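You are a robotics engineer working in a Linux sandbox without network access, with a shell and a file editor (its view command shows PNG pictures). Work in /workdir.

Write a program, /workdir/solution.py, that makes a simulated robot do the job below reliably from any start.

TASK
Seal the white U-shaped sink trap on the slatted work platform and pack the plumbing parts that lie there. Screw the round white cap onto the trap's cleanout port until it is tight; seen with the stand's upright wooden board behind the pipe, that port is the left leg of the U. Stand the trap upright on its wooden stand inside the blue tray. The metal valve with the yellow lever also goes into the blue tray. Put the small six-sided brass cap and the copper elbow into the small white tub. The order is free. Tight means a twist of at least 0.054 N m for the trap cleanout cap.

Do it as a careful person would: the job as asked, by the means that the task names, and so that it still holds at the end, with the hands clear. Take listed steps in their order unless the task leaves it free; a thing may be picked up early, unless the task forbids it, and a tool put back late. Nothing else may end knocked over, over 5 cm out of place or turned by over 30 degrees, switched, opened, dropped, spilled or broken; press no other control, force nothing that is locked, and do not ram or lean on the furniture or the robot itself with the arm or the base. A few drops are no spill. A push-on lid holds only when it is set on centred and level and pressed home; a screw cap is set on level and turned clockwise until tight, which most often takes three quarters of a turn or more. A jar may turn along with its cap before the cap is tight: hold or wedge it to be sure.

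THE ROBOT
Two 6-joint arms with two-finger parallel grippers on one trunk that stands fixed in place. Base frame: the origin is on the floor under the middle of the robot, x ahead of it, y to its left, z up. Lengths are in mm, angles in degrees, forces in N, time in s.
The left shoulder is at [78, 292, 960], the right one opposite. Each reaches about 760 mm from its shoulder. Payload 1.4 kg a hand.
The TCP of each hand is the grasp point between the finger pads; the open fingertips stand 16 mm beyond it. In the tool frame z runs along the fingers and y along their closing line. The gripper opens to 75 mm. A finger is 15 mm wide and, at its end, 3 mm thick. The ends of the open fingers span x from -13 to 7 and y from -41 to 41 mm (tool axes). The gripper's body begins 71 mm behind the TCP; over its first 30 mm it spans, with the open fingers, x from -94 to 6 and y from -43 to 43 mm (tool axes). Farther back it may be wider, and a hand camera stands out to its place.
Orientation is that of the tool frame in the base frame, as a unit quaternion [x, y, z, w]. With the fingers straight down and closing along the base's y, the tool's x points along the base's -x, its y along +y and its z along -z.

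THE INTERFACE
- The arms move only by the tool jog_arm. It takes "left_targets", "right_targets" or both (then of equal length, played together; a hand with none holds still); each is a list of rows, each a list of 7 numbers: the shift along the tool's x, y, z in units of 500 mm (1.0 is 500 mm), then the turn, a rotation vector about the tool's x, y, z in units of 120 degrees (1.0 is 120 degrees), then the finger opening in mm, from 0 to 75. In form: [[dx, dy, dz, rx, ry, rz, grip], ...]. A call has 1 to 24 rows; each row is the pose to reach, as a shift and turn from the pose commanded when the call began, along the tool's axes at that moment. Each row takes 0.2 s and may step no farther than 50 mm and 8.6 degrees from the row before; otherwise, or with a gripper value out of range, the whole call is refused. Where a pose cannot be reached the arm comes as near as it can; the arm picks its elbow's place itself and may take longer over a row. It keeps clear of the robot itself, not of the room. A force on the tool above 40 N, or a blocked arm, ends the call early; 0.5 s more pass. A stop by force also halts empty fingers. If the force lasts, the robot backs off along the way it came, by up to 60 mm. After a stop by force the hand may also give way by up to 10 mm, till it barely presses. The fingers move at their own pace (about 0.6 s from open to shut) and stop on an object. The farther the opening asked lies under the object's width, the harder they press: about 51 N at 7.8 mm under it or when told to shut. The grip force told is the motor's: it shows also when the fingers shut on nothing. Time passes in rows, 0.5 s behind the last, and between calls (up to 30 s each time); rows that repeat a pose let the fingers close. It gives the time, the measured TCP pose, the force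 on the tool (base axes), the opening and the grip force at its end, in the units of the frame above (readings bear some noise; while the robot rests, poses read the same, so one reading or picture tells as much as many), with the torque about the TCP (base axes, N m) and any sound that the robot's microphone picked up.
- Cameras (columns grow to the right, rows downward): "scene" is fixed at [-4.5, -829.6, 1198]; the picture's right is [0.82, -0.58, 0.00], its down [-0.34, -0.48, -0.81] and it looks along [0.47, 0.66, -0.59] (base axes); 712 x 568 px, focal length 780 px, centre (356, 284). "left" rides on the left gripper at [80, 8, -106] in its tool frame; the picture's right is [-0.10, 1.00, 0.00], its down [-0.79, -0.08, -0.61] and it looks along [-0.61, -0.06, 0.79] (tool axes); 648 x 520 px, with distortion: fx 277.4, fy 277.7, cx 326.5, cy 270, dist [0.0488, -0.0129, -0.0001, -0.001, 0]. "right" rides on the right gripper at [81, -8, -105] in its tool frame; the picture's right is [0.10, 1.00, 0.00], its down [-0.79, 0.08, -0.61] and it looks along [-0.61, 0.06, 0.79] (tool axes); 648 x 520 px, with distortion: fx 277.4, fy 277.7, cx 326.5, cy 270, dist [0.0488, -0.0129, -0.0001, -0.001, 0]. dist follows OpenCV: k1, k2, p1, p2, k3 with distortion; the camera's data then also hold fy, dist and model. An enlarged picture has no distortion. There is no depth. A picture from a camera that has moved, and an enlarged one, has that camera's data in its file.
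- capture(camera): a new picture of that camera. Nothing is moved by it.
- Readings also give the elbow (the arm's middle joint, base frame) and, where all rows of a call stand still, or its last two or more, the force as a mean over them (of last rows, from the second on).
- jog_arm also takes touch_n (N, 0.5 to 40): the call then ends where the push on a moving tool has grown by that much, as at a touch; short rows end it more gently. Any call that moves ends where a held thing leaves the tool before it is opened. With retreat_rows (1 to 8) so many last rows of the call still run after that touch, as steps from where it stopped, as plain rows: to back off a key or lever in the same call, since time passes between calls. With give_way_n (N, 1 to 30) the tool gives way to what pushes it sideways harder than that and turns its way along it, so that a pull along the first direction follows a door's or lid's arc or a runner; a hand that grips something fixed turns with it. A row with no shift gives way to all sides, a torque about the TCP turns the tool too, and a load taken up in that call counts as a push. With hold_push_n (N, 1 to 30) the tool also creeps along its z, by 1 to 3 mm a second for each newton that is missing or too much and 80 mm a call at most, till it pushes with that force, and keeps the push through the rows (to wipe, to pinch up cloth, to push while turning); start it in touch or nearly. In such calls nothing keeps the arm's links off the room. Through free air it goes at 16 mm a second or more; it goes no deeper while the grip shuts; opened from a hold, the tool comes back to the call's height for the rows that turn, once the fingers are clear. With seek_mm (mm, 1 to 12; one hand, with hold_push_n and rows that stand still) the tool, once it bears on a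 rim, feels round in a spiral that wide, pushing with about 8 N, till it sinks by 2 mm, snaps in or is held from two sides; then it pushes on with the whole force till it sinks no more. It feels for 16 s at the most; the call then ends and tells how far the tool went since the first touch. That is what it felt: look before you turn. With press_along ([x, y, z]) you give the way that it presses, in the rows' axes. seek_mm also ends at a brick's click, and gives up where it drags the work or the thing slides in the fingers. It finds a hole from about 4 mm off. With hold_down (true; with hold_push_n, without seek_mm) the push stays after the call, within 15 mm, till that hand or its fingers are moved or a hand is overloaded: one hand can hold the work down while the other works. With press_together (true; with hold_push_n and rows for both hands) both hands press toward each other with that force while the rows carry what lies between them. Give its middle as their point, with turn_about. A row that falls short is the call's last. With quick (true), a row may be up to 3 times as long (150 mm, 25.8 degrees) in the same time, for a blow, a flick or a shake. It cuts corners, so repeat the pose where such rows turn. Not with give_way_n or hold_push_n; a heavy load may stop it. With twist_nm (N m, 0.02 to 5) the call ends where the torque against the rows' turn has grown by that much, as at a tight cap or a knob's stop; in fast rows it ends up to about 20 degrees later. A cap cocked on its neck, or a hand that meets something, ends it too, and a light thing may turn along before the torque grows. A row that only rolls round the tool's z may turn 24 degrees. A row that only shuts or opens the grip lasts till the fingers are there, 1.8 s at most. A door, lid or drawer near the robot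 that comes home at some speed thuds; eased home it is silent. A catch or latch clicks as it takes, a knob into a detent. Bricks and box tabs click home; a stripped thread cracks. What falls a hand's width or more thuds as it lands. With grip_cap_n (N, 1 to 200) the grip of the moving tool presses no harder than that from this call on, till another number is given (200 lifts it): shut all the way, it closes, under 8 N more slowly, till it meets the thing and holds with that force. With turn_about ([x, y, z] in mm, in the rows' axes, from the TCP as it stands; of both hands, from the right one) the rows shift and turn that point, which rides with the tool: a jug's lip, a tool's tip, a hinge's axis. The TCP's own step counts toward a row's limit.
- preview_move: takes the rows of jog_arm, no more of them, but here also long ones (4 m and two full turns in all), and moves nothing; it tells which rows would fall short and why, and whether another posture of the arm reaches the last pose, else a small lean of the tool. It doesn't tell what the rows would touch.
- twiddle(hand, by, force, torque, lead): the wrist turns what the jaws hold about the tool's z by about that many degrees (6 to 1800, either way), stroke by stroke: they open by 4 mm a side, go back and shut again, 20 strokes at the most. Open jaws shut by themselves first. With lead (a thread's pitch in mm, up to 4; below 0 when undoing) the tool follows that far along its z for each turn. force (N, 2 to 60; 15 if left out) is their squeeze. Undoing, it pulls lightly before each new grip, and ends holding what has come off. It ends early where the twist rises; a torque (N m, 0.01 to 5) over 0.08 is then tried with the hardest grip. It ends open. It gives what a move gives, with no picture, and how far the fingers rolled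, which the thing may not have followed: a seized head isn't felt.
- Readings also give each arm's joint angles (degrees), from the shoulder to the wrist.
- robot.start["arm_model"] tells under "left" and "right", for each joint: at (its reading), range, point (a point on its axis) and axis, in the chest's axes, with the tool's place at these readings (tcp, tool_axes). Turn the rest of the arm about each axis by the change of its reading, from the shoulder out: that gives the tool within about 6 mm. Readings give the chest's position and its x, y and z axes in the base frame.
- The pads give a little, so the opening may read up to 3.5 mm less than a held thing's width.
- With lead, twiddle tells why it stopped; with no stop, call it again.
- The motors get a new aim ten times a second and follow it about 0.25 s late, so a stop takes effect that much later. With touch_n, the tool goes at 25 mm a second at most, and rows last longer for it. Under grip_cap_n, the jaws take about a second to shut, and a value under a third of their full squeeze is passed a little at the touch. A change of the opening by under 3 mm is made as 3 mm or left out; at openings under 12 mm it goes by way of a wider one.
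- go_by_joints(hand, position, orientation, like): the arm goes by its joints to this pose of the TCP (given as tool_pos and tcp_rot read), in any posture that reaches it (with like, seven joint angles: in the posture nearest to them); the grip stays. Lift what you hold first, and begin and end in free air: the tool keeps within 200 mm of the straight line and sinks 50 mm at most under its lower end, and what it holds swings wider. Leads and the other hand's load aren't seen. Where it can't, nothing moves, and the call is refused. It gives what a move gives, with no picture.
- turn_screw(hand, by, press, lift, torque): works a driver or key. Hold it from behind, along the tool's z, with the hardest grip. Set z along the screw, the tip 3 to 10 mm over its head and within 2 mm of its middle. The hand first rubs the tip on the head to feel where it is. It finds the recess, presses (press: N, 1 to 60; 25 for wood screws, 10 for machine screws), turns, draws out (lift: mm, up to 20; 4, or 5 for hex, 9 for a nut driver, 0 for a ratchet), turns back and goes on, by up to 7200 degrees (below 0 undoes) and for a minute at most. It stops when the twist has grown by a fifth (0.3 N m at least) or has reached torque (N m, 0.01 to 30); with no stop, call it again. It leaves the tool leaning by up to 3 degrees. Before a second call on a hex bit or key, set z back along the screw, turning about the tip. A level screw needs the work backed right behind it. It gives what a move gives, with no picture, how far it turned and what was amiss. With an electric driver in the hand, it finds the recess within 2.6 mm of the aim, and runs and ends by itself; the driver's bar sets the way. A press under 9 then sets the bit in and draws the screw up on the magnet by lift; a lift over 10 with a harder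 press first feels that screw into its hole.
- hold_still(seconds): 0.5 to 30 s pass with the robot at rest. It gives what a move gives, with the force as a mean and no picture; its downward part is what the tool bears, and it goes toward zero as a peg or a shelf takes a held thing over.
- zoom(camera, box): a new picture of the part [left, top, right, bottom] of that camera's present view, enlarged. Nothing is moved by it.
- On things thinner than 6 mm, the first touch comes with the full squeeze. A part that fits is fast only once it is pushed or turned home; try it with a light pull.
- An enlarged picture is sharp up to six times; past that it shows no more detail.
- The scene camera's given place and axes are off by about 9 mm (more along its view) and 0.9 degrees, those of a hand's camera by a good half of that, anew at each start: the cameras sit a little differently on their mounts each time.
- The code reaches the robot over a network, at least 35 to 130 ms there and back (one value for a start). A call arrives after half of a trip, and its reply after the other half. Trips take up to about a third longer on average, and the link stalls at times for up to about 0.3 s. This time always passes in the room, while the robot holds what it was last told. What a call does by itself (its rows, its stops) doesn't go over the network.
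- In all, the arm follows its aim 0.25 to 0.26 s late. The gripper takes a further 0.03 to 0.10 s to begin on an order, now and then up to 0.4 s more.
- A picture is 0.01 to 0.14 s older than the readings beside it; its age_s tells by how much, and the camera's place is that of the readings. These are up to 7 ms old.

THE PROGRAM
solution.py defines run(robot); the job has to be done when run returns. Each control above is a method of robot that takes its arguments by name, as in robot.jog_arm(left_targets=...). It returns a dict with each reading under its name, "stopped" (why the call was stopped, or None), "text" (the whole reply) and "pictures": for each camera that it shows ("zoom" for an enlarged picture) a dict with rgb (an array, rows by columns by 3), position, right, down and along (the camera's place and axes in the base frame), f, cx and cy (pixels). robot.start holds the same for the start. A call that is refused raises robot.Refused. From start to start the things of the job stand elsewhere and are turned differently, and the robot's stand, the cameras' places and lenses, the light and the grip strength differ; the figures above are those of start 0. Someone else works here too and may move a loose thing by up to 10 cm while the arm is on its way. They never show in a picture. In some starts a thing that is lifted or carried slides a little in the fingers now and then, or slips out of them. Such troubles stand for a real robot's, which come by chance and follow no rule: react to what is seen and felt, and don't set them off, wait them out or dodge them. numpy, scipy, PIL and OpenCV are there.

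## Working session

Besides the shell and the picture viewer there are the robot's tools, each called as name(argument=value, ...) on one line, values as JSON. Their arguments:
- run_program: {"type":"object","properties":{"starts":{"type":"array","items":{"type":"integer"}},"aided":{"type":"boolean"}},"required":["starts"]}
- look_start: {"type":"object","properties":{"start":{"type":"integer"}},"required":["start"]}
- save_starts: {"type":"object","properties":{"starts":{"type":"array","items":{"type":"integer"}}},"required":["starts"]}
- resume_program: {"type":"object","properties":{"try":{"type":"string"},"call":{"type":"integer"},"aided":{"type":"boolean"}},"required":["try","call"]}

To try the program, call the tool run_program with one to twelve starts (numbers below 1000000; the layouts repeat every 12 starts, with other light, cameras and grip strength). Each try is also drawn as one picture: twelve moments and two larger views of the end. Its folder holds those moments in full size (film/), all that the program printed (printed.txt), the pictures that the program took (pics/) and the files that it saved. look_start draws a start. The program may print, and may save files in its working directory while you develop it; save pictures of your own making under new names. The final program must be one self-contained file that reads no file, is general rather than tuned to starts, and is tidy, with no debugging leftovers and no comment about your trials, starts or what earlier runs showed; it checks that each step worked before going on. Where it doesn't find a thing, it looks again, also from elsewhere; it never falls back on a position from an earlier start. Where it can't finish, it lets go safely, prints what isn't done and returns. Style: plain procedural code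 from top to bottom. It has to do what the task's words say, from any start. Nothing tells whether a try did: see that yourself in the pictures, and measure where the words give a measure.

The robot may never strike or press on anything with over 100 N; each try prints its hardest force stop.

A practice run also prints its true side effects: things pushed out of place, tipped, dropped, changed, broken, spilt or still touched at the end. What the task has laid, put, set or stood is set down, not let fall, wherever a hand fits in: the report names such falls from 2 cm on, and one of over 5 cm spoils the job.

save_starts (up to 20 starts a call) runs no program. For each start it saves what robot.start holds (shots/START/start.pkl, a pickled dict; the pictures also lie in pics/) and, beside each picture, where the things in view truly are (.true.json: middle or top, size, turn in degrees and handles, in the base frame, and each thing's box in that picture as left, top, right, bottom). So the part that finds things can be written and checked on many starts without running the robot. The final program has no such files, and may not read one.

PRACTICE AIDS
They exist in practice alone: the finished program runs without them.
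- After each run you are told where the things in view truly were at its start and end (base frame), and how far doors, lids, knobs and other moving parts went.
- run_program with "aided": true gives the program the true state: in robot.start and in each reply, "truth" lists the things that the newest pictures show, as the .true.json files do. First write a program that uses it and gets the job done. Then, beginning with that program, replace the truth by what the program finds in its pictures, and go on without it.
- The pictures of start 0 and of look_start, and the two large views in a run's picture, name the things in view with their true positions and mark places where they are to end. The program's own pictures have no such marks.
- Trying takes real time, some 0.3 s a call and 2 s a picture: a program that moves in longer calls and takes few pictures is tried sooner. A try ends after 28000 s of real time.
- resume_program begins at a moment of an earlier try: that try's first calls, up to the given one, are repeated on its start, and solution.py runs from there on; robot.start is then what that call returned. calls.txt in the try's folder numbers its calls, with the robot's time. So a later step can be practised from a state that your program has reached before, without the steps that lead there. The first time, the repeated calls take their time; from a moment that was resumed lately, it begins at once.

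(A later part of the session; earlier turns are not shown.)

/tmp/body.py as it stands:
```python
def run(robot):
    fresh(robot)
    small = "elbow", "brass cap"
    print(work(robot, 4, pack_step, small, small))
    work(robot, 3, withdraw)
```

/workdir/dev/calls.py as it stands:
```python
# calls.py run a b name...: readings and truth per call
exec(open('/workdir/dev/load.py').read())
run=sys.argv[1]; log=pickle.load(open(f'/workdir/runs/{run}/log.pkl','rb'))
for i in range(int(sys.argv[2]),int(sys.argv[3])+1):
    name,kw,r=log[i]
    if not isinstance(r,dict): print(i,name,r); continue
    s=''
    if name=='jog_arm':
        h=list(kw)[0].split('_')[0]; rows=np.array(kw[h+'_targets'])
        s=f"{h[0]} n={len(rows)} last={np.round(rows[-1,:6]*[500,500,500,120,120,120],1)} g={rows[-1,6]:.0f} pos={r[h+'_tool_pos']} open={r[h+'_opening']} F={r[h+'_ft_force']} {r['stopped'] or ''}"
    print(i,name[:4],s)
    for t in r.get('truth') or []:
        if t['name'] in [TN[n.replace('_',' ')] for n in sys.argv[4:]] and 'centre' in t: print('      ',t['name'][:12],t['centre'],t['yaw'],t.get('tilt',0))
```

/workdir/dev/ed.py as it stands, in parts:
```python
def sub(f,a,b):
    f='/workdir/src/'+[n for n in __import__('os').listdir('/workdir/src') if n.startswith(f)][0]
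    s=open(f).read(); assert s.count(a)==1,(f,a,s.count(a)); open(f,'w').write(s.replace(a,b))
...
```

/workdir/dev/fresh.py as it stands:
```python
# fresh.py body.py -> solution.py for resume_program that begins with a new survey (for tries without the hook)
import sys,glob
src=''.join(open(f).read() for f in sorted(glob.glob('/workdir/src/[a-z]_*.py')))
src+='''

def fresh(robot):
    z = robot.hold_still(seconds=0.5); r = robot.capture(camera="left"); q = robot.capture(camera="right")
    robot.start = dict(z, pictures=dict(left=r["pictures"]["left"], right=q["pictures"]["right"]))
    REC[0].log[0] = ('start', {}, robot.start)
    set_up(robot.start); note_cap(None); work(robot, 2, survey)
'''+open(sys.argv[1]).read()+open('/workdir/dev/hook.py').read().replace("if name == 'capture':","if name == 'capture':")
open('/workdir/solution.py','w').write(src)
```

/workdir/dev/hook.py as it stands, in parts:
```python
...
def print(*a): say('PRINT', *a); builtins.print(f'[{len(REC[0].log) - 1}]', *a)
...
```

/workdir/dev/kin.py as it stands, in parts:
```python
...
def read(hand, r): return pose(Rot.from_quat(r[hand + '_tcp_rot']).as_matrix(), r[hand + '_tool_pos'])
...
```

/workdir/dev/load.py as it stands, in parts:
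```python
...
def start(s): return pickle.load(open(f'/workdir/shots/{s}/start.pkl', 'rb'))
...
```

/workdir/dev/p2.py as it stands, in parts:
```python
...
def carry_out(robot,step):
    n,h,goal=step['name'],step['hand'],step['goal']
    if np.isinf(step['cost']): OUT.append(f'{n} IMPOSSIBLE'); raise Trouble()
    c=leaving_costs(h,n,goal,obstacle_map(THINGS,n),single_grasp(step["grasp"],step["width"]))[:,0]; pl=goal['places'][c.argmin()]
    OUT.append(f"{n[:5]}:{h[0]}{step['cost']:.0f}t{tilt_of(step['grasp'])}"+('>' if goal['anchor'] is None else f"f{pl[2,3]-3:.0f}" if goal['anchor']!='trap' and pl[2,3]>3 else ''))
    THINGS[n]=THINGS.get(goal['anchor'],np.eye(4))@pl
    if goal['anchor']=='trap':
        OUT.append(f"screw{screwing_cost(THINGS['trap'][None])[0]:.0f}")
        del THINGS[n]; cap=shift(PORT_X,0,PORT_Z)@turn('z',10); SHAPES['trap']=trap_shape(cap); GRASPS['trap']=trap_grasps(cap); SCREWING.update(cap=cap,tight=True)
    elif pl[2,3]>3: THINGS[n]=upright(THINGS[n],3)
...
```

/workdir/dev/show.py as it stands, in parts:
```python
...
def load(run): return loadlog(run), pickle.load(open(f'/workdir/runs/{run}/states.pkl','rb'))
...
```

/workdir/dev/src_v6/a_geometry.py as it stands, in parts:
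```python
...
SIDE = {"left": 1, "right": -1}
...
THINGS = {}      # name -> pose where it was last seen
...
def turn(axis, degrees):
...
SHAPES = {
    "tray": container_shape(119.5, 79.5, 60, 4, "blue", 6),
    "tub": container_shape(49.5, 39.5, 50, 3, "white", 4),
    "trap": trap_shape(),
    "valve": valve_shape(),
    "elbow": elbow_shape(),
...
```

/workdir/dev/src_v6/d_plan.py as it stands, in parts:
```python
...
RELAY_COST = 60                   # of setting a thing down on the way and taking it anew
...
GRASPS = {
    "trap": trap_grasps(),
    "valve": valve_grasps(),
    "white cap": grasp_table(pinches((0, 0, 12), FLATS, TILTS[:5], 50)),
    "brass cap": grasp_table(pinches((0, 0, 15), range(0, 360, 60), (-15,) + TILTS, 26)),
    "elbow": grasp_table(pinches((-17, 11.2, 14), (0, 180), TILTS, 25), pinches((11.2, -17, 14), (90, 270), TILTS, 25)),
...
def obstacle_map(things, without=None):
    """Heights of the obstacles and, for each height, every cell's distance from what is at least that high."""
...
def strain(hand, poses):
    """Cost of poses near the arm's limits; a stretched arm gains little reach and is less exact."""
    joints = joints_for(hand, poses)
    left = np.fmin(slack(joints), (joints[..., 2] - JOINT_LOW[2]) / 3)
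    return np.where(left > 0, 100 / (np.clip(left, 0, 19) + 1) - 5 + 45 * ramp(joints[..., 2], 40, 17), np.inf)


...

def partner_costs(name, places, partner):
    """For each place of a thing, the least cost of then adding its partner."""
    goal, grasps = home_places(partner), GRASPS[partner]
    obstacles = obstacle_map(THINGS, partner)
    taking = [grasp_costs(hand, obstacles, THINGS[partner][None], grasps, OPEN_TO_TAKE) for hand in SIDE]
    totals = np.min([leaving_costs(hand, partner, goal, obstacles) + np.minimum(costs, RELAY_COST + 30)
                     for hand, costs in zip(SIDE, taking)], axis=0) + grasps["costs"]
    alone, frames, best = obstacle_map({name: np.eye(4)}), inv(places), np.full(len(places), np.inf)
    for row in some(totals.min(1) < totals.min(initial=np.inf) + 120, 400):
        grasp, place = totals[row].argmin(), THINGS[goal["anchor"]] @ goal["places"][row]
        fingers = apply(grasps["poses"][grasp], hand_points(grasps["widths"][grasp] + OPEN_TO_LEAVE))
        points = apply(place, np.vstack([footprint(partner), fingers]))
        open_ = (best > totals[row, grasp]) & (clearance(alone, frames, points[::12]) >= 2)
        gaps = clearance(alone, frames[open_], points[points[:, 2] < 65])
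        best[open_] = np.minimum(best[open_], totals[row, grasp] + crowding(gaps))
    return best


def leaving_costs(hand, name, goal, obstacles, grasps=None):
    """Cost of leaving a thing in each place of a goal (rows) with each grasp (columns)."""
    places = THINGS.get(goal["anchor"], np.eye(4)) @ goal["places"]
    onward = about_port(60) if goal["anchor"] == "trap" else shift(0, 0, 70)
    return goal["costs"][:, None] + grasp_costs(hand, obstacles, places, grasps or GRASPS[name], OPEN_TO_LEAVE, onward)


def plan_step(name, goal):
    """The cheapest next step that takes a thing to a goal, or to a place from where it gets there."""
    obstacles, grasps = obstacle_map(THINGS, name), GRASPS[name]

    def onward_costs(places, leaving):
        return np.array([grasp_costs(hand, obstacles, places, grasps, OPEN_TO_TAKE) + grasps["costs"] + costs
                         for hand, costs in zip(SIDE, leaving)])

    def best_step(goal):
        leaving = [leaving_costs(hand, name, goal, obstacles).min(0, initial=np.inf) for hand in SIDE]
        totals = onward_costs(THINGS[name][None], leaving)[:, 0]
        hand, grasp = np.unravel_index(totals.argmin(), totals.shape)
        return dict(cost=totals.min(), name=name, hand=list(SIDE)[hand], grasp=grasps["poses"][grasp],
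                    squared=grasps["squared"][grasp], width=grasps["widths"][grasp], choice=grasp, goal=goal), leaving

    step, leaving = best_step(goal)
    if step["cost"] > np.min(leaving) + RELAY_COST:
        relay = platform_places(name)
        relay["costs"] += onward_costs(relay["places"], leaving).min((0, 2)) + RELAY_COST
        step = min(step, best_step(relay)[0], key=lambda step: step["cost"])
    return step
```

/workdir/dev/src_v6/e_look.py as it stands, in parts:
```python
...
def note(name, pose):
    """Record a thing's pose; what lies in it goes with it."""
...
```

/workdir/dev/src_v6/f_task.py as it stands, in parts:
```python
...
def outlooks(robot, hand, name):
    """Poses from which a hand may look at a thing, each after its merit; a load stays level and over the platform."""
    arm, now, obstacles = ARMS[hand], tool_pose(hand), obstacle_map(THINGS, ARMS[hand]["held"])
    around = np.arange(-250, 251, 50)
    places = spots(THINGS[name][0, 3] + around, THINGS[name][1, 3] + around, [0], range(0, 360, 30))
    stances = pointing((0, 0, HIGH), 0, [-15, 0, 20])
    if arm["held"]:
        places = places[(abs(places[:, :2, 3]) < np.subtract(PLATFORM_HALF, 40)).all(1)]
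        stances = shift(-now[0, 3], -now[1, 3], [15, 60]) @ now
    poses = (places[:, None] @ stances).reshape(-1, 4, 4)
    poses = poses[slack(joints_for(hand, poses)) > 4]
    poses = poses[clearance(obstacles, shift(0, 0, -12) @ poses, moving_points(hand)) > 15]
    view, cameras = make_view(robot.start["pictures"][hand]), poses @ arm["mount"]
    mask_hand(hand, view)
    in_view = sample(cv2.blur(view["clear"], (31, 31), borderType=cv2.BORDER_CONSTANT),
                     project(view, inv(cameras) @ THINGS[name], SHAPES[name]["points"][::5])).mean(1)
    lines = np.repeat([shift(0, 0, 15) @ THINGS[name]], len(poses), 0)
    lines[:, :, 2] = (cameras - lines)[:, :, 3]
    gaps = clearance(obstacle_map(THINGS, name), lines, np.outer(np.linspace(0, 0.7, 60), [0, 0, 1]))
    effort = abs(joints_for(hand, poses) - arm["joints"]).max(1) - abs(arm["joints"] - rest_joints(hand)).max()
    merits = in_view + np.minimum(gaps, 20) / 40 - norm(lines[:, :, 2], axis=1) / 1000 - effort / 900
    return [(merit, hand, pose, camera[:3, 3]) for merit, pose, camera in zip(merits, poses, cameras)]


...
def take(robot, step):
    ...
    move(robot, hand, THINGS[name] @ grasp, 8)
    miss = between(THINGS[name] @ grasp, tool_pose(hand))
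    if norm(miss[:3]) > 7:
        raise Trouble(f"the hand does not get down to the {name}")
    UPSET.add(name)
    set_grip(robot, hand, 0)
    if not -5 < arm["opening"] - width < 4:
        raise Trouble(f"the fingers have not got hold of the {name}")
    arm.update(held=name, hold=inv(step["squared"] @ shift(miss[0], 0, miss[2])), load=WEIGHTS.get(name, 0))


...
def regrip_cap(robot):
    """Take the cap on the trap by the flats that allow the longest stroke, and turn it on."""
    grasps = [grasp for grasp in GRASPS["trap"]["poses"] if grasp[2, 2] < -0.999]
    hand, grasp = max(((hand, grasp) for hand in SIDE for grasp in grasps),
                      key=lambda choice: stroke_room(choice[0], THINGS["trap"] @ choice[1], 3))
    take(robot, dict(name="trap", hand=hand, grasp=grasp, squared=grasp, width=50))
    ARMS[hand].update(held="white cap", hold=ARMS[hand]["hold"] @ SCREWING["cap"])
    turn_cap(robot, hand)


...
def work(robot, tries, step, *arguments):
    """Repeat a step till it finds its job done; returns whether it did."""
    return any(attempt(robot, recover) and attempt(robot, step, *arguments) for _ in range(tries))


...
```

```bash
cd /workdir; cut -c1-170 runs/038_start101/notes.txt
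```

```text
[9 190s] look r (-56,-316,251;169)   | tray=1.10(-36,-312,1;117) trap=1.03(94,-47,0;110) tub?=0.66(144,8,0;39) white?=0.64(154,11,-0;41)
[11 197s] look r (-55,-106,250;-160)   | tray=0.93 trap=1.07 tub=0.98(121,304,-0;152) white=1.01(-83,88,-0;2) valve=1.16(20,160,-0;-135) elbow=1.15(9,315,0;-133) brass=1.
[18 212s] look l (-59,347,251;176)   | tub=1.06(114,315,0;66) white=0.92(-83,76,-0;-3) valve=1.23(20,147,0;-134) elbow=1.03(11,302,-0;-128) brass=1.05(-98,242,0;-1)
[20 216s] look l (-79,140,248;148)   | trap=0.98 tub=1.04 white=0.89 valve=1.17 elbow=0.77 brass=1.14
[21 222s] TAKE brass cap left w 26 tilt 20 cost 282 -> tub
[26 242s] look l (-97,258,75;63)  brass cap | white=0.89 valve=1.38 brass=0.97(-99,257,-0;1)
[29 249s] held 25.2 [-0.7  0.   1.4]
[32 256s] EXTRA {'stopped': 'stopped in row 11 (left hand): the held thing left the tool; the commanded pose is now the measured one', 'stopped in row 11 (left hand)': 't
[32 256s] PRINT Trouble: the brass cap has slipped out
[34 258s] LET GO None  0.0
[38 264s] look l (7,314,197;120)  elbow | brass=0.96(-13,271,-0;43) tub=1.02 white=0.94 valve=1.12 elbow=1.07(10,313,0;-129)
[38 264s] TAKE brass cap left w 26 tilt 0 cost 355 -> None
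[42 280s] look l (-11,272,77;103)  brass cap | brass=0.98(-13,272,-0;43) tub=0.89 valve=1.16 elbow=1.16
[45 286s] held 24.9 [0.5 0.  0.4]
[50 294s] SLID brass cap [-2.7 -0.3 10.1] [ 2.5 -1.3 -0. ]
[50 294s] look l (-98,225,47;105)   | white=0.89 valve=0.81 elbow=1.24
[50 294s] place (-97,224,0;45) (-97,224,0;45)
[53 299s] LET GO brass cap (-98,224,-3;45) 24.9
[58 308s] look l (-47,224,199;120)  brass cap | trap=0.96 tub=0.98 white=0.98 valve=1.26 brass=1.19(-99,227,0;45)
[58 308s] TAKE elbow left w 25 tilt 40 cost 283 -> tub
[63 327s] look l (24,315,74;-129)  elbow | tub=0.88 elbow=1.21(10,315,1;-129)
[66 334s] held 23.5 [0.8 0.  0.2]
[71 344s] look l (105,305,109;142)  tub | trap=0.87 tub=0.90(114,316,1;66) valve=1.27
[71 344s] place (104,318,20;141) (-4,9,19;75)
[78 356s] LET GO elbow (106,319,18;141) 23.5
[83 366s] look l (54,272,199;90)  elbow | trap?=0.44 tub=0.96 white=0.85 valve=1.13 elbow=1.45(105,316,3;142) brass=1.07
[83 366s] TAKE brass cap left w 26 tilt 34 cost 135 -> tub
[87 375s] look l (-101,229,76;103)  brass cap | white=0.93 valve=1.31 brass=1.13(-99,226,-0;44)
[90 381s] held 24.9 [-0.9 -0.  -0.1]
[93 387s] EXTRA {'stopped': 'stopped in row 8 (left hand): the held thing left the tool; the commanded pose is now the measured one', 'stopped in row 8 (left hand)': 'the
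[93 387s] PRINT Trouble: the brass cap has slipped out
[93 387s] PRINT False
[95 389s] LET GO None  0.0
```

```bash
cd /workdir
sed -n 366,380p runs/035_start101/calls.txt | tr '\n' ';'; cat > solution.py <<'EOF'
def run(robot):
    print(robot.start["text"][:1500])
EOF
```

```text
366 869.1 s jog_arm;367 869.2 s capture;368 876.1 s jog_arm;369 877.6 s jog_arm;370 879.1 s jog_arm;371 879.2 s capture;372 883.2 s jog_arm;373 885.1 s jog_arm;374 886.5 s go_by_joints;375 889.1 s jog_arm;376 890.6 s jog_arm;377 890.7 s capture;378 894.5 s jog_arm;379 894.7 s capture;380 905.3 s jog_arm;
```

resume_program(try="035_start101", call=373)

```text
start 101: the program ran to its end; ended at 882 s after 0 calls; force stops 0; side effects: none; picture: runs/039_start101/film.png
truly, at the start (base frame, mm): sink trap middle [595.0, -106.0, 565.0], turned 110.0 degrees; parts tray top [466.0, -370.0, 503.0], turned 117.0 degrees; brass test cap middle [359.0, 85.0, 510.0], turned 110.0 degrees; small white tub middle [618.0, 257.0, 525.0], turned -114.0 degrees; copper elbow middle [376.0, 165.0, 512.0], turned -124.0 degrees; ball valve middle [523.0, 100.0, 522.0], turned -137.0 degrees; parts tray middle [466.0, -370.0, 530.0], turned 117.0 degrees; trap cleanout cap middle [420.0, 30.0, 509.0], turned 0.0 degrees; ball valve lever middle [512.0, 90.0, 548.0], turned to 0.0 degrees (shut 90.0, open 0.0); work platform middle [503.0, -51.0, 460.0], turned 90.0 degrees
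truly, at the end (base frame, mm): sink trap middle [465.0, -340.0, 569.0], turned -65.0 degrees; brass test cap middle [400.0, 172.0, 510.0], turned -38.0 degrees; small white tub middle [618.0, 257.0, 525.0], turned -114.0 degrees; copper elbow middle [513.0, 255.0, 512.0], turned -129.0 degrees; ball valve middle [507.0, -432.0, 526.0], turned -165.0 degrees; parts tray middle [466.0, -370.0, 530.0], turned 117.0 degrees; work platform middle [503.0, -51.0, 460.0], turned 90.0 degrees; trap cleanout cap middle [462.0, -333.0, 643.0], turned 124.0 degrees
truly, parts that move: ball valve lever turns from 90 (shut) to 0 (open) degrees: 0 at the start, 0 to 0 on the way, 0 at the end; work platform near legs turns from 0 (shut) to 104 (open) degrees: -0 at the start, -0 to -0 on the way, -0 at the end; outer pantry tall left door turns from 0 (shut) to 95 (open) degrees: 0 at the start, 0 to 0 on the way, 0 at the end
time_s: 881.7
left_tool_pos: [217.8, 344.2, 813.6]
left_tcp_rot: [-0.233, 0.972, -0.03, -0.003]
left_ft_force: [0.0, 0.7, 0.1]
left_wrist_torque: [0.02, 0.0, 0.0]
left_opening: 34.2
left_finger_force: 0.1
left_joint angles: [-20.7, 1.0, 0.0, 145.5, 34.3, 86.6, 6.1]
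left_elbow: [83.1, 308.8, 1224.2]
right_tool_pos: [462.1, 66.0, 702.0]
right_tcp_rot: [0.849, -0.492, -0.169, -0.098]
right_ft_force: [-2.0, -0.5, 1.6]
right_wrist_torque: [0.05, 0.0, 0.02]
right_opening: 58.0
right_finger_force: 0.1
right_joint angles: [39.9, 86.0, 0.0, 25.0, 64.8, 67.9, -79.0]
right_elbow: [276.9, -118.0, 978.0]
right joints allow a turn about the tool's z of: [0.0, -30.0]
chest position: [0.1, -0.0, 960.1]
chest axes: [[1.0, 0.0, 0.0], [0.0, 1.0, 0.0], [0.0, 0.0, 1.0]]
```

```bash
cd /workdir; python - <<'EOF'
import pickle,glob,numpy as np
rows=[]
for run in glob.glob('/workdir/runs/0[123][0-9]_start*'):
    try: log=pickle.load(open(run+'/log.pkl','rb'))
    except Exception: continue
    for n,k,r in log:
        if isinstance(r,dict) and 'left_joint angles' in r:
            for h in ('left','right'):
                a=r[h+'_joint angles']; rows.append(a+[r[h+'_tool_pos'][2]])
R=np.array(rows)
for lo in range(-30,70,10):
    m=(R[:,0]>=lo)&(R[:,0]<lo+10)
    if m.any(): k=np.flatnonzero(m)[R[m,1].argmax()]; print(lo,m.sum(),np.percentile(R[m,1],[50,95,99]).round(),R[k])
EOF
cat > solution.py <<'EOF'
import numpy as np
def run(robot):
    for rows in ([[0,0,0.02,0,0,0,58]],[[0,0,-0.02,0,0,0,58]],[[0,0,0,0,0,0.1,58]],[[0,0,0,0,0,-0.1,58]],[[0.04,0,0,0,0,0,58]],[[-0.04,0,0,0,0,0,58]],[[0,0.04,0,0,0,0,58]],[[0,-0.04,0,0,0,0,58]]):
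        print(rows, robot.preview_move(right_targets=rows)["text"][:330].replace("\n"," | "))
EOF
```

```text
-30 4726 [10. 10. 67.] [-20.1  94.7   0.   60.7 -17.4  78.1 -12.8 534.2]
-20 686 [69. 92. 95.] [-13.3  99.2   0.   43.5  32.9  75.1 107.2 537.2]
-10 1490 [ 69.  97. 104.] [-3.000e-01  1.083e+02  0.000e+00  2.050e+01  2.710e+01  1.018e+02
  3.060e+01  5.343e+02]
0 1676 [ 67.  94. 102.] [  6.5 109.7   0.   27.6  15.4  43.2 -51.2 529.3]
10 2777 [ 66.  92. 100.] [ 11.3 104.4   0.   34.7  17.9 124.8  50.9 525.9]
20 4275 [ 64.  91. 100.] [ 25.4 110.9   0.   23.4  -5.5  99.   -1.5 554.1]
30 2518 [ 66.  93. 105.] [3.090e+01 1.104e+02 0.000e+00 2.790e+01 4.000e-01 1.101e+02 1.970e+01
 5.212e+02]
40 967 [ 79.  98. 107.] [ 40.7 116.9   0.   15.1   6.6 100.7  12.  512.7]
50 365 [ 89. 103. 105.] [ 50.6 104.8   0.   39.4  -5.6 115.3  27.6 528.5]
60 68 [ 84.  96. 102.] [ 63.6 101.6   0.   45.1  -4.7 116.8  31.5 527.9]
```

resume_program(try="035_start101", call=373)

```text
start 101: the program ran to its end; ended at 883 s after 8 calls; force stops 0; side effects: none; picture: runs/040_start101/film.png
truly, at the start (base frame, mm): sink trap middle [595.0, -106.0, 565.0], turned 110.0 degrees; parts tray top [466.0, -370.0, 503.0], turned 117.0 degrees; brass test cap middle [359.0, 85.0, 510.0], turned 110.0 degrees; small white tub middle [618.0, 257.0, 525.0], turned -114.0 degrees; copper elbow middle [376.0, 165.0, 512.0], turned -124.0 degrees; ball valve middle [523.0, 100.0, 522.0], turned -137.0 degrees; parts tray middle [466.0, -370.0, 530.0], turned 117.0 degrees; trap cleanout cap middle [420.0, 30.0, 509.0], turned 0.0 degrees; ball valve lever middle [512.0, 90.0, 548.0], turned to 0.0 degrees (shut 90.0, open 0.0); work platform middle [503.0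, -51.0, 460.0], turned 90.0 degrees
truly, at the end (base frame, mm): sink trap middle [465.0, -340.0, 569.0], turned -65.0 degrees; brass test cap middle [400.0, 172.0, 510.0], turned -38.0 degrees; small white tub middle [618.0, 257.0, 525.0], turned -114.0 degrees; copper elbow middle [513.0, 255.0, 512.0], turned -129.0 degrees; ball valve middle [507.0, -432.0, 526.0], turned -165.0 degrees; parts tray middle [466.0, -370.0, 530.0], turned 117.0 degrees; work platform middle [503.0, -51.0, 460.0], turned 90.0 degrees; trap cleanout cap middle [462.0, -333.0, 643.0], turned 124.0 degrees
truly, parts that move: ball valve lever turns from 90 (shut) to 0 (open) degrees: 0 at the start, 0 to 0 on the way, 0 at the end
[[0, 0, 0.02, 0, 0, 0, 58]] every row is in reach
[[0, 0, -0.02, 0, 0, 0, 58]] every row is in reach
[[0, 0, 0, 0, 0, 0.1, 58]] right hand would fall short: row 1 (row 1: the arm can't take that pose from this posture; short by 2.0 mm and 5.0 degrees; no clear posture reaches the last pose from here; it does with the tool turned by [4.0, -13.0, -5.0] degrees about the base axes)
[[0, 0, 0, 0, 0, -0.1, 58]] every row is in reach
[[0.04, 0, 0, 0, 0, 0, 58]] every row is in reach
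[[-0.04, 0, 0, 0, 0, 0, 58]] every row is in reach
[[0, 0.04, 0, 0, 0, 0, 58]] every row is in reach
[[0, -0.04, 0, 0, 0, 0, 58]] right hand would fall short: row 1 (row 1: the arm can't take that pose from this posture; short by 16.0 mm and 0.0 degrees; no clear posture reaches the last pose from here; it does with the tool turned by [7.0, -12.0, -6.0] degrees about the base axes)
```

```bash
cd /workdir; python - <<'EOF'
import json,glob
fs=sorted(glob.glob('/workdir/runs/035_start109/pics/*.json'))[3:]
calls=[(int(l.split()[0]),float(l.split()[1])) for l in open('/workdir/runs/035_start109/calls.txt') if 'capture' in l]
print(*[f"{c}/{f.split('/')[-1][:5]}({','.join(str(round(v)) for v in json.load(open(f))['position'])})" for (c,t),f in zip(calls,fs) if c>85][:75])
EOF
```

```text
91/116_r(576,-359,768) 96/122_r(439,-27,733) 108/136_r(334,-48,773) 112/141_r(382,-76,648) 119/149_r(379,-158,758) 121/151_r(379,-162,746) 123/153_r(382,-162,740) 125/155_r(379,-161,735) 127/157_r(377,-164,732) 129/159_r(383,-163,720) 131/162_r(382,-164,748) 133/164_r(380,-164,745) 135/166_r(376,-165,738) 137/168_r(379,-164,733) 139/170_r(378,-162,730) 141/172_r(379,-163,720) 143/175_r(378,-165,748) 145/177_r(380,-162,745) 147/179_r(377,-164,738) 149/181_r(379,-162,734) 151/183_r(378,-165,729) 153/185_r(380,-166,718) 155/188_r(379,-167,746) 157/190_r(380,-162,743) 159/192_r(377,-164,738) 161/194_r(379,-161,732) 163/196_r(380,-160,728) 165/198_r(380,-159,724) 167/200_r(379,-160,753) 169/203_r(366,-166,744) 171/205_r(367,-166,737) 173/207_r(365,-164,733) 175/209_r(362,-166,728) 177/211_r(366,-162,717) 179/213_r(365,-163,746) 181/215_r(367,-165,743) 183/218_r(366,-166,736) 185/220_r(367,-163,732) 187/222_r(363,-166,728) 189/224_r(368,-162,717) 195/231_r(367,-57,613) 202/238_r(374,-212,772) 206/243_r(418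,-33,781) 214/251_r(366,-85,754) 221/259_r(382,-101,805) 225/263_r(302,1,647) 233/272_r(360,-168,758) 235/274_r(359,-169,746) 237/276_r(361,-169,740) 239/278_r(357,-169,734) 241/280_r(359,-168,730) 243/282_r(362,-166,725) 245/284_r(361,-167,754) 247/286_r(342,-174,746) 249/289_r(339,-177,738) 251/291_r(344,-176,733) 253/293_r(344,-175,729) 255/295_r(344,-176,724) 257/297_r(343,-176,754) 259/299_r(325,-182,745) 261/301_r(323,-182,738) 263/303_r(323,-180,733) 265/305_r(324,-178,727) 267/308_r(325,-180,725) 269/310_r(305,-146,725) 271/312_r(325,-33,722) 273/314_r(384,4,720) 281/323_r(485,-147,808) 286/328_r(421,-186,754) 288/330_r(349,-152,754) 290/332_r(342,-75,752) 292/334_r(400,-31,748) 300/343_r(475,-158,804) 305/348_r(401,-187,752) 307/351_r(338,-139,752)
```

```bash
cd /workdir; python - <<'EOF'
import cv2,sys,numpy as np
sys.path.insert(0,'dev')
ims=[]
for n in (141,149,155,157,159,170,172,280,282,305,308,310):
    im=cv2.imread(f'runs/035_start109/pics/{n}_right.png')[60:360,170:490]; im=cv2.resize(im,None,fx=1.1,fy=1.1); cv2.putText(im,str(n),(3,14),0,0.5,(0,255,255),1); ims.append(im)
cv2.imwrite('m.png',np.vstack([np.hstack(ims[i:i+4]) for i in (0,4,8)]))
EOF
```

```text
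(no output)
```

View /workdir/m.png

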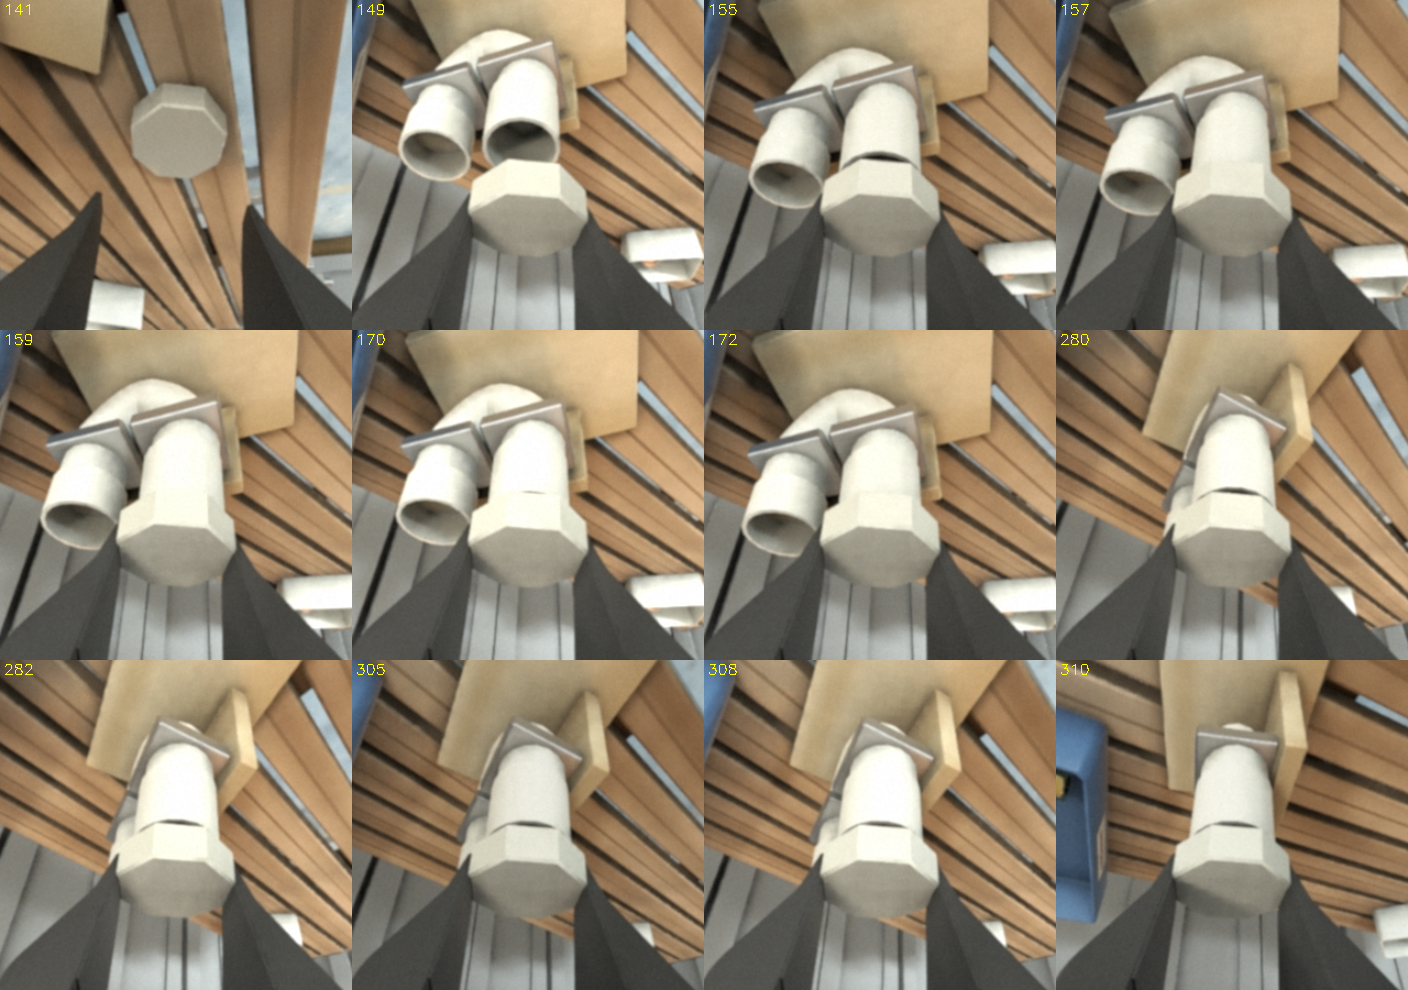

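```bash
cd /workdir; cat > /tmp/e.py <<'EOF'
exec(open('/workdir/dev/ed.py').read())
sub('d','''def partner_costs(name, places, partner):''','''def twins(name):
    """For each two grasps, whether they are one and the same on a thing that looks alike from several sides."""
    poses, spins = GRASPS[name]["squared"], turn("z", np.arange(0, 360, SHAPES[name]["repeat"]))
    return np.isclose(spins[:, None, None] @ poses[:, None], poses).all((-2, -1)).any(0)


def partner_costs(name, places, partner):''')
sub('d','''    totals = np.min([leaving_costs(hand, partner, goal, obstacles) + np.minimum(costs, RELAY_COST + 30)
                     for hand, costs in zip(SIDE, taking)], axis=0) + grasps["costs"]
''','''    taking = np.where(twins(partner), taking, np.inf).min(-1).clip(None, RELAY_COST + 30) + grasps["costs"]
    totals = np.min([leaving_costs(hand, partner, goal, obstacles) + costs for hand, costs in zip(SIDE, taking)], 0)
''')
sub('d','''        leaving = [leaving_costs(hand, name, goal, obstacles).min(0, initial=np.inf) for hand in SIDE]
        totals = onward_costs(THINGS[name][None], leaving)[:, 0]
        hand, grasp = np.unravel_index(totals.argmin(), totals.shape)
        return dict(cost=totals.min(), name=name, hand=list(SIDE)[hand], grasp=grasps["poses"][grasp],
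                    squared=grasps["squared"][grasp], width=grasps["widths"][grasp], choice=grasp, goal=goal), leaving
''','''        leaving = np.array([np.where(alike, leaving_costs(hand, name, goal, obstacles).min(0, initial=np.inf), np.inf)
                            for hand in SIDE])
        totals = onward_costs(THINGS[name][None], leaving.min(-1))[:, 0]
        hand, grasp = np.unravel_index(totals.argmin(), totals.shape)
        return dict(cost=totals.min(), name=name, hand=list(SIDE)[hand], goal=goal, choice=grasp,
                    grasp=grasps["poses"][grasp], width=grasps["widths"][grasp],
                    held_as=grasps["squared"][leaving[hand, grasp].argmin()]), leaving.min(-1)
''')
sub('d','''    obstacles, grasps = obstacle_map(THINGS, name), GRASPS[name]

    def onward''','''    obstacles, grasps, alike = obstacle_map(THINGS, name), GRASPS[name], twins(name)

    def onward''')
sub('f','step["squared"] @','step["held_as"] @')
sub('f','squared=grasp, width=50','held_as=grasp, width=50')
sub('f','''    merits = in_view + np.minimum(gaps, 20) / 40 - norm(lines[:, :, 2], axis=1) / 1000 - effort / 900
''','''    effort += 4 * strain(hand, poses)
    merits = in_view + np.minimum(gaps, 20) / 40 - norm(lines[:, :, 2], axis=1) / 1000 - effort / 900
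''')
EOF
python /tmp/e.py; grep -n "def leaving_costs" -A6 src/d_plan.py; cat > /tmp/body.py <<'EOF'
def run(robot):
    fresh(robot)
    print(work(robot, 1, seal_step))
    work(robot, 3, withdraw)
EOF
python dev/fresh.py /tmp/body.py; grep -c offset runs/036_start109/notes.txt; grep -m12 offset runs/036_start109/notes.txt | cut -c1-130
```

```text
231:def leaving_costs(hand, name, goal, obstacles, grasps=None):
232-    """Cost of leaving a thing in each place of a goal (rows) with each grasp (columns)."""
233-    places = THINGS.get(goal["anchor"], np.eye(4)) @ goal["places"]
234-    onward = about_port(60) if goal["anchor"] == "trap" else shift(0, 0, 70)
235-    return goal["costs"][:, None] + grasp_costs(hand, obstacles, places, grasps or GRASPS[name], OPEN_TO_LEAVE, onward)
236-
237-
19
[125 289s]    offset [ 0.2  0.8 25.4] turned 0 trap (-51,-29,0;23) hold [ 3.2  0.2 18.8]
[127 291s]    offset [-3.3  0.3 16.5] turned 0 trap (-51,-29,0;23) hold [ 3.3  0.3 18.8]
[129 294s]    offset [ 0.5 -0.7 12.4] turned 0 trap (-51,-30,0;23) hold [ 3.1  0.5 18.7]
[131 296s]    offset [2.2 0.8 8.2] turned 0 trap (-53,-31,0;21) hold [ 2.7  0.6 18.7]
[133 299s]    offset [0.7 1.1 7.3] turned 0 trap (-51,-29,0;19) hold [ 2.8  0.6 18.7]
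[135 301s]    offset [1.  0.8 7.4] turned 0 trap (-52,-30,0;19) hold [ 2.8  0.6 18.6]
[137 306s]    offset [ 1.4 -0.   6.5] turned 20 trap (-52,-29,0;20) hold [ 2.7  0.7 18.6]
[139 310s]    offset [ 1.3 -2.1  6.2] turned 80 trap (-53,-29,0;19) hold [ 2.9  0.6 18.6]
[152 341s]    offset [0.8 0.1 3.8] turned 124 trap (-52,-28,0;20) hold [ 1.1  0.  14.4]
[154 346s]    offset [0.7 0.3 3. ] turned 184 trap (-52,-30,0;20) hold [ 1.1  0.  14.4]
[156 351s]    offset [0.5 0.  2.1] turned 244 trap (-52,-30,0;20) hold [ 1.3 -0.  14.5]
[158 355s]    offset [0.8 0.8 1.6] turned 304 trap (-52,-31,0;20) hold [ 1.2  0.2 14.5]
```

```bash
cd /workdir; sed -i 's/poses, spins = GRASPS\[name\]\["squared"\]/poses, spins = GRASPS[name]["poses"]/' src/d_plan.py; python dev/fresh.py /tmp/body.py; (python dev/p2.py 0 12 > /tmp/a1 2>&1 &)
```

```text
(no output)
```

resume_program(try="035_start109", call=108, aided=true)

```text
start 109: the program ran to its end; ended at 739 s after 190 calls; force stops 0; side effects: p trap was dropped, not set down; sink trap was let fall 7 cm into its place; picture: runs/041_start109/film.png
truly, at the start (base frame, mm): sink trap middle [541.0, -108.0, 565.0], turned -69.0 degrees; parts tray top [583.0, -265.0, 503.0], turned -178.0 degrees; brass test cap middle [452.0, 134.0, 510.0], turned -178.0 degrees; small white tub middle [594.0, 250.0, 525.0], turned 141.0 degrees; copper elbow middle [469.0, 357.0, 513.0], turned -169.0 degrees; ball valve middle [565.0, 50.0, 522.0], turned 56.0 degrees; parts tray middle [583.0, -265.0, 530.0], turned -178.0 degrees; trap cleanout cap middle [420.0, 30.0, 509.0], turned 0.0 degrees; ball valve lever middle [573.0, 62.0, 548.0], turned to 0.0 degrees (shut 90.0, open 0.0); work platform middle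 [503.0, -51.0, 460.0], turned 90.0 degrees
truly, at the end (base frame, mm): sink trap middle [461.0, -101.0, 565.0], turned -36.0 degrees; parts tray top [583.0, -265.0, 503.0], turned -178.0 degrees; brass test cap middle [562.0, 251.0, 514.0], turned -16.0 degrees; small white tub middle [591.0, 251.0, 525.0], turned 139.0 degrees; copper elbow middle [607.0, 243.0, 516.0], turned -133.0 degrees; ball valve middle [512.0, -257.0, 526.0], turned 88.0 degrees; parts tray middle [583.0, -265.0, 530.0], turned -178.0 degrees; ball valve lever middle [513.0, -242.0, 552.0], turned to 0.0 degrees (shut 90.0, open 0.0); trap cleanout cap middle [454.0, -97.0, 644.0], turned -148.0 degrees
truly, parts that move: ball valve lever turns from 90 (shut) to 0 (open) degrees: 0 at the start, 0 to 0 on the way, 0 at the end; work platform far legs turns from 0 (shut) to 104 (open) degrees: -0 at the start, -0 to -0 on the way, -0 at the end; inner pantry tall left door turns from 0 (shut) to 95 (open) degrees: 0 at the start, 0 to 0 on the way, 0 at the end; outer pantry tall left door turns from 0 (shut) to 95 (open) degrees: 0 at the start, 0 to 0 on the way, 0 at the end
[85] Trouble: the brass cap is not found
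[133] Trouble: the brass cap is not found
[189] False
turned 81 tight False real 894 cpu 73
```

```bash
cd /workdir; grep -v "look r" runs/041_start109/notes.txt | cut -c1-140 | head -50; cat /tmp/a1
```

```text
[18 295s] look l (-59,344,252;-180)   | tub=1.05(88,293,0;139) white=0.98(-83,71,-0;-2) elbow=1.30(105,300,0;134) brass?=0.46(64,293,0;31)
[20 301s] look l (-88,136,247;150)   | trap=0.92 tub=1.01 white=1.05 elbow=1.23
[26 324s] look l (-56,218,199;161)   | trap=0.98 tub=1.04 white=1.05 elbow=1.20
[32 343s] look l (-59,376,198;-176)   | tub=1.04 white=1.01 elbow=1.32 brass?=0.34(65,307,-0;48)
[40 367s] look l (-40,239,199;165)   | trap=0.97 tub=1.04 white=1.04 elbow=1.49
[48 393s] look l (-57,220,199;161)   | trap=0.98 tub=1.04 white=1.03 elbow=1.30
[54 411s] look l (-60,376,198;-176)   | tub=1.04 white=0.99 elbow=1.27 brass?=0.33(64,306,-0;47)
[62 434s] look l (-40,241,200;164)   | trap=0.97 tub=1.06 white=1.03 elbow=1.41 brass?=0.32(64,311,-0;16)
[68 453s] look l (-24,372,200;-177)   | tub=1.05 white=0.95 elbow=1.32 brass?=0.51(64,308,-0;48)
[76 476s] look l (-166,225,199;155)   | tub=1.02 white=1.02 elbow=0.95
[82 492s] look l (-171,376,199;-176)   | tub=1.04 white=0.94 elbow=1.15
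[85 498s] PRINT Trouble: the brass cap is not found
[90 513s] look l (39,357,198;-150)  tub | tub=1.04(88,311,0;139) elbow=1.39 brass?=0.57(65,311,0;50)
[96 534s] look l (-56,219,199;161)   | trap=0.99 tub=1.04 white=1.02 elbow=1.31
[102 552s] look l (-61,376,199;-177)   | tub=1.04 white=0.97 elbow=1.29 brass?=0.35(77,301,-0;46)
[110 575s] look l (-39,242,199;164)   | trap=0.97 tub=1.06 white=1.05 elbow=1.45
[116 594s] look l (-24,374,199;-177)   | tub=1.05 white=0.95 elbow=1.40 brass?=0.50(64,307,-0;46)
[124 617s] look l (-165,225,198;155)   | tub=1.02 white=1.04 elbow=1.02
[130 632s] look l (-171,375,199;-176)   | tub=1.05 white=0.95 elbow=1.17
[133 639s] PRINT Trouble: the brass cap is not found
[135 644s] TAKE white cap right w 50 tilt 20 cost 9 -> trap
[143 659s] held 49.0 [0.5 3.2 0.2]
[147 667s] place (-30,-40,142;-21) (-8,0,142;15)
[149 671s]    offset [-1.4 -1.3 24.1] turned 0 trap (-24,-44,0;-36) hold [ 3.9  0.2 19.6]
[151 673s]    offset [ 0.7 -0.4 17.8] turned 0 trap (-24,-44,0;-36) hold [ 4.   0.3 19.7]
[153 676s]    offset [-1.2 -2.1 11.9] turned 0 trap (-24,-43,0;-36) hold [ 3.8  0.3 19.8]
[155 678s]    offset [0.2 0.5 8.5] turned 0 trap (-24,-43,0;-36) hold [ 3.6  0.6 19.8]
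[157 681s]    offset [2.4 2.9 6.4] turned 0 trap (-24,-41,0;-38) hold [ 3.1  0.9 19.8]
[160 686s] place (-48,-43,142;-22) (-7,-0,142;15)
[162 691s]    offset [ 0.4 -1.4 24.7] turned 0 trap (-42,-47,0;-37) hold [ 3.5  0.7 19.9]
[164 693s]    offset [ 0.6 -0.6 17.7] turned 0 trap (-42,-47,0;-37) hold [ 3.6  0.5 20. ]
[166 696s]    offset [ 0.2 -0.3 12.7] turned 0 trap (-42,-47,0;-37) hold [ 3.6  0.5 20.1]
[168 698s]    offset [-0.5  0.2  9.2] turned 0 trap (-42,-47,0;-37) hold [ 3.3  0.6 20.1]
[170 702s]    offset [-0.1  3.3 -0.6] turned 0 trap (-42,-47,0;-37) hold [ 2.8  1.  20.1]
[172 705s] place (-48,-43,142;-22) (-8,0,142;15)
[174 708s]    offset [-1.1  2.  26.8] turned 0 trap (-42,-48,0;-37) hold [ 3.4  0.6 20.2]
[176 711s]    offset [-2.3 -3.8 15.7] turned 0 trap (-42,-48,0;-37) hold [ 3.3  0.6 20.3]
[178 714s]    offset [ 2.   1.4 12.8] turned 0 trap (-42,-49,0;-37) hold [ 3.5  0.5 20.4]
[180 716s]    offset [1.1 1.6 8.8] turned 0 trap (-42,-48,0;-37) hold [ 3.4  0.5 20.4]
[182 719s]    offset [1.9 2.3 5. ] turned 0 trap (-42,-46,0;-36) hold [ 3.   0.8 20.5]
[184 722s]    offset [2.4 2.1 5. ] turned 0 trap (-42,-47,0;-36) hold [ 2.8  1.  20.5]
[186 727s]    offset [ 3.1 -0.8  4.4] turned 20 trap (-42,-48,0;-35) hold [ 2.8  1.1 20.5]
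[186 727s] LET GO white cap (-46,-46,134;-102) 49.0
[189 734s] PRINT False
0  elbow:l222t34f16 brass:l101t40 valve:l137t27> valve:r66t40 white:r7t20 screw117 trap:r22t20 31s
1  brass:l191t20f16 elbow:l132t40f8 valve:r132t40 trap:r34t20> white:r8t20 screw118 trap:r62t27 25s
2  brass:l222t40 elbow:l116t34f8 valve:l136t20> valve:r68t0 trap:l40t40> white:l2t0 screw115 trap:l77t0> trap:r17t0 40s
3  elbow:l174t20 brass:l70t10f8 valve:l167t27> valve:r89t34 white:l6t20 screw118 trap:r23t27 38s
4  elbow:l198t20 brass:l90t40 valve:l152t45> valve:r57t40 trap:r9t0> white:r7t20 screw116 trap:r13t0 40s
5  brass:l241t40 elbow:l69t40 valve:r103t45 trap:r38t40> white:r7t20 screw118 trap:r18t0 26s
6  elbow:l179t27 brass:l92t27f30 valve:l176t45> valve:r60t0 white:r7t20 screw162 trap:r21t20 32s
7  elbow:l268t34f16 brass:l142t27f30 valve:l478t60> valve:r139t34f8 white:r15t20 screw117 trap:r33t40 35s
8  elbow:l175t34 brass:l92t10f30 valve:l157t45> valve:r65t40 trap:r12t0> white:r10t27 screw116 trap:r20t0 37s
9  brass:l140t10f8 elbow:l76t10f8 valve:r95t40 trap:r19t20> white:r5t10 screw115 trap:r13t0 26s
10  elbow:l160t0 brass:l72t10f8 valve:r144t45f16 trap:r11t10> white:r2t0 screw115 trap:r19t0 26s
11  elbow:l136t0 brass:l72t10f8 valve:l136t15> valve:r63t40 white:r4t0 screw115 trap:r15t0 39s
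```

```bash
cd /workdir; sed -i 's/single_grasp(step\["grasp"\],/single_grasp(step["held_as"],/' dev/p2.py; (python dev/p2.py 0 12 > /tmp/a1 2>&1 &) ; python dev/calls.py 041_start109 154 163 trap white_cap | cut -c1-170;  python dev/calls.py 041_start109 167 170 trap white_cap | cut -c1-170
```

```text
154 jog_ r n=4 last=[-0.1  0.9  4.4  0.6 -0.2  0.4] g=0 pos=[470.7, -94.7, 654.6] open=49.0 F=[-2.4, -2.1, 2.2] 
       sink trap [479.0, -99.0, 565.0] -36.0 0
       trap cleanou [471.0, -95.0, 648.0] -67.0 0
155 capt 
       sink trap [479.0, -99.0, 565.0] -36.0 0
       trap cleanou [471.0, -95.0, 648.0] -67.0 0
156 jog_ r n=8 last=[ 5.8  1.5 12.5 -0.7  0.2 -0.8] g=0 pos=[472.9, -92.1, 651.7] open=49.0 F=[-7.2, -3.5, 8.9] 
       sink trap [479.0, -96.0, 565.0] -38.0 0
       trap cleanou [473.0, -92.0, 646.0] -66.0 0
157 capt 
       sink trap [479.0, -96.0, 565.0] -38.0 0
       trap cleanou [473.0, -92.0, 646.0] -66.0 0
158 jog_ r n=11 last=[-19.4   2.4 -45.5  -0.2  -0.4  -0. ] g=0 pos=[470.6, -92.7, 679.1] open=49.0 F=[0.8, 0.4, -1.7] 
       sink trap [461.0, -103.0, 565.0] -37.0 0
       trap cleanou [470.0, -92.0, 672.0] -66.0 1
159 jog_ r n=3 last=[ 2.4 -2.  -1.6  1.6 -0.2  2.8] g=0 pos=[467.9, -94.1, 680.8] open=49.0 F=[3.0, 1.3, -3.5] 
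       sink trap [461.0, -103.0, 565.0] -37.0 0
       trap cleanou [468.0, -94.0, 673.0] -68.0 1
160 capt 
       sink trap [461.0, -103.0, 565.0] -37.0 0
       trap cleanou [468.0, -94.0, 673.0] -68.0 1
161 jog_ r n=11 last=[17.7 -3.4  4.3 -1.3 -0.3 -1.3] g=0 pos=[451.9, -99.5, 671.5] open=49.0 F=[5.9, 2.4, -4.8] 
       sink trap [461.0, -103.0, 565.0] -37.0 0
       trap cleanou [452.0, -100.0, 664.0] -68.0 1
162 capt 
       sink trap [461.0, -103.0, 565.0] -37.0 0
       trap cleanou [452.0, -100.0, 664.0] -68.0 1
163 jog_ r n=5 last=[ 7.3 -1.9 14.4  1.   0.5  0.4] g=0 pos=[452.0, -99.0, 664.1] open=49.0 F=[-0.5, -1.0, 0.9] 
       sink trap [461.0, -103.0, 565.0] -37.0 0
       trap cleanou [452.0, -100.0, 657.0] -68.0 0
167 jog_ r n=4 last=[ 1.2 -0.5  3.7 -0.  -0.  -0.7] g=0 pos=[451.7, -98.1, 655.9] open=49.0 F=[-3.5, -1.8, 3.5] 
       sink trap [461.0, -103.0, 565.0] -37.0 0
       trap cleanou [452.0, -98.0, 649.0] -68.0 1
168 capt 
       sink trap [461.0, -103.0, 565.0] -37.0 0
       trap cleanou [452.0, -98.0, 649.0] -68.0 1
169 jog_ r n=9 last=[ 5.7  1.5 12.8 -0.6  0.3 -0.1] g=0 pos=[453.0, -96.3, 645.5] open=49.0 F=[-3.8, -3.1, 4.2] 
       sink trap [461.0, -103.0, 565.0] -37.0 0
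       trap cleanou [454.0, -96.0, 639.0] -67.0 0
170 capt 
       sink trap [461.0, -103.0, 565.0] -37.0 0
       trap cleanou [454.0, -96.0, 639.0] -67.0 0
```

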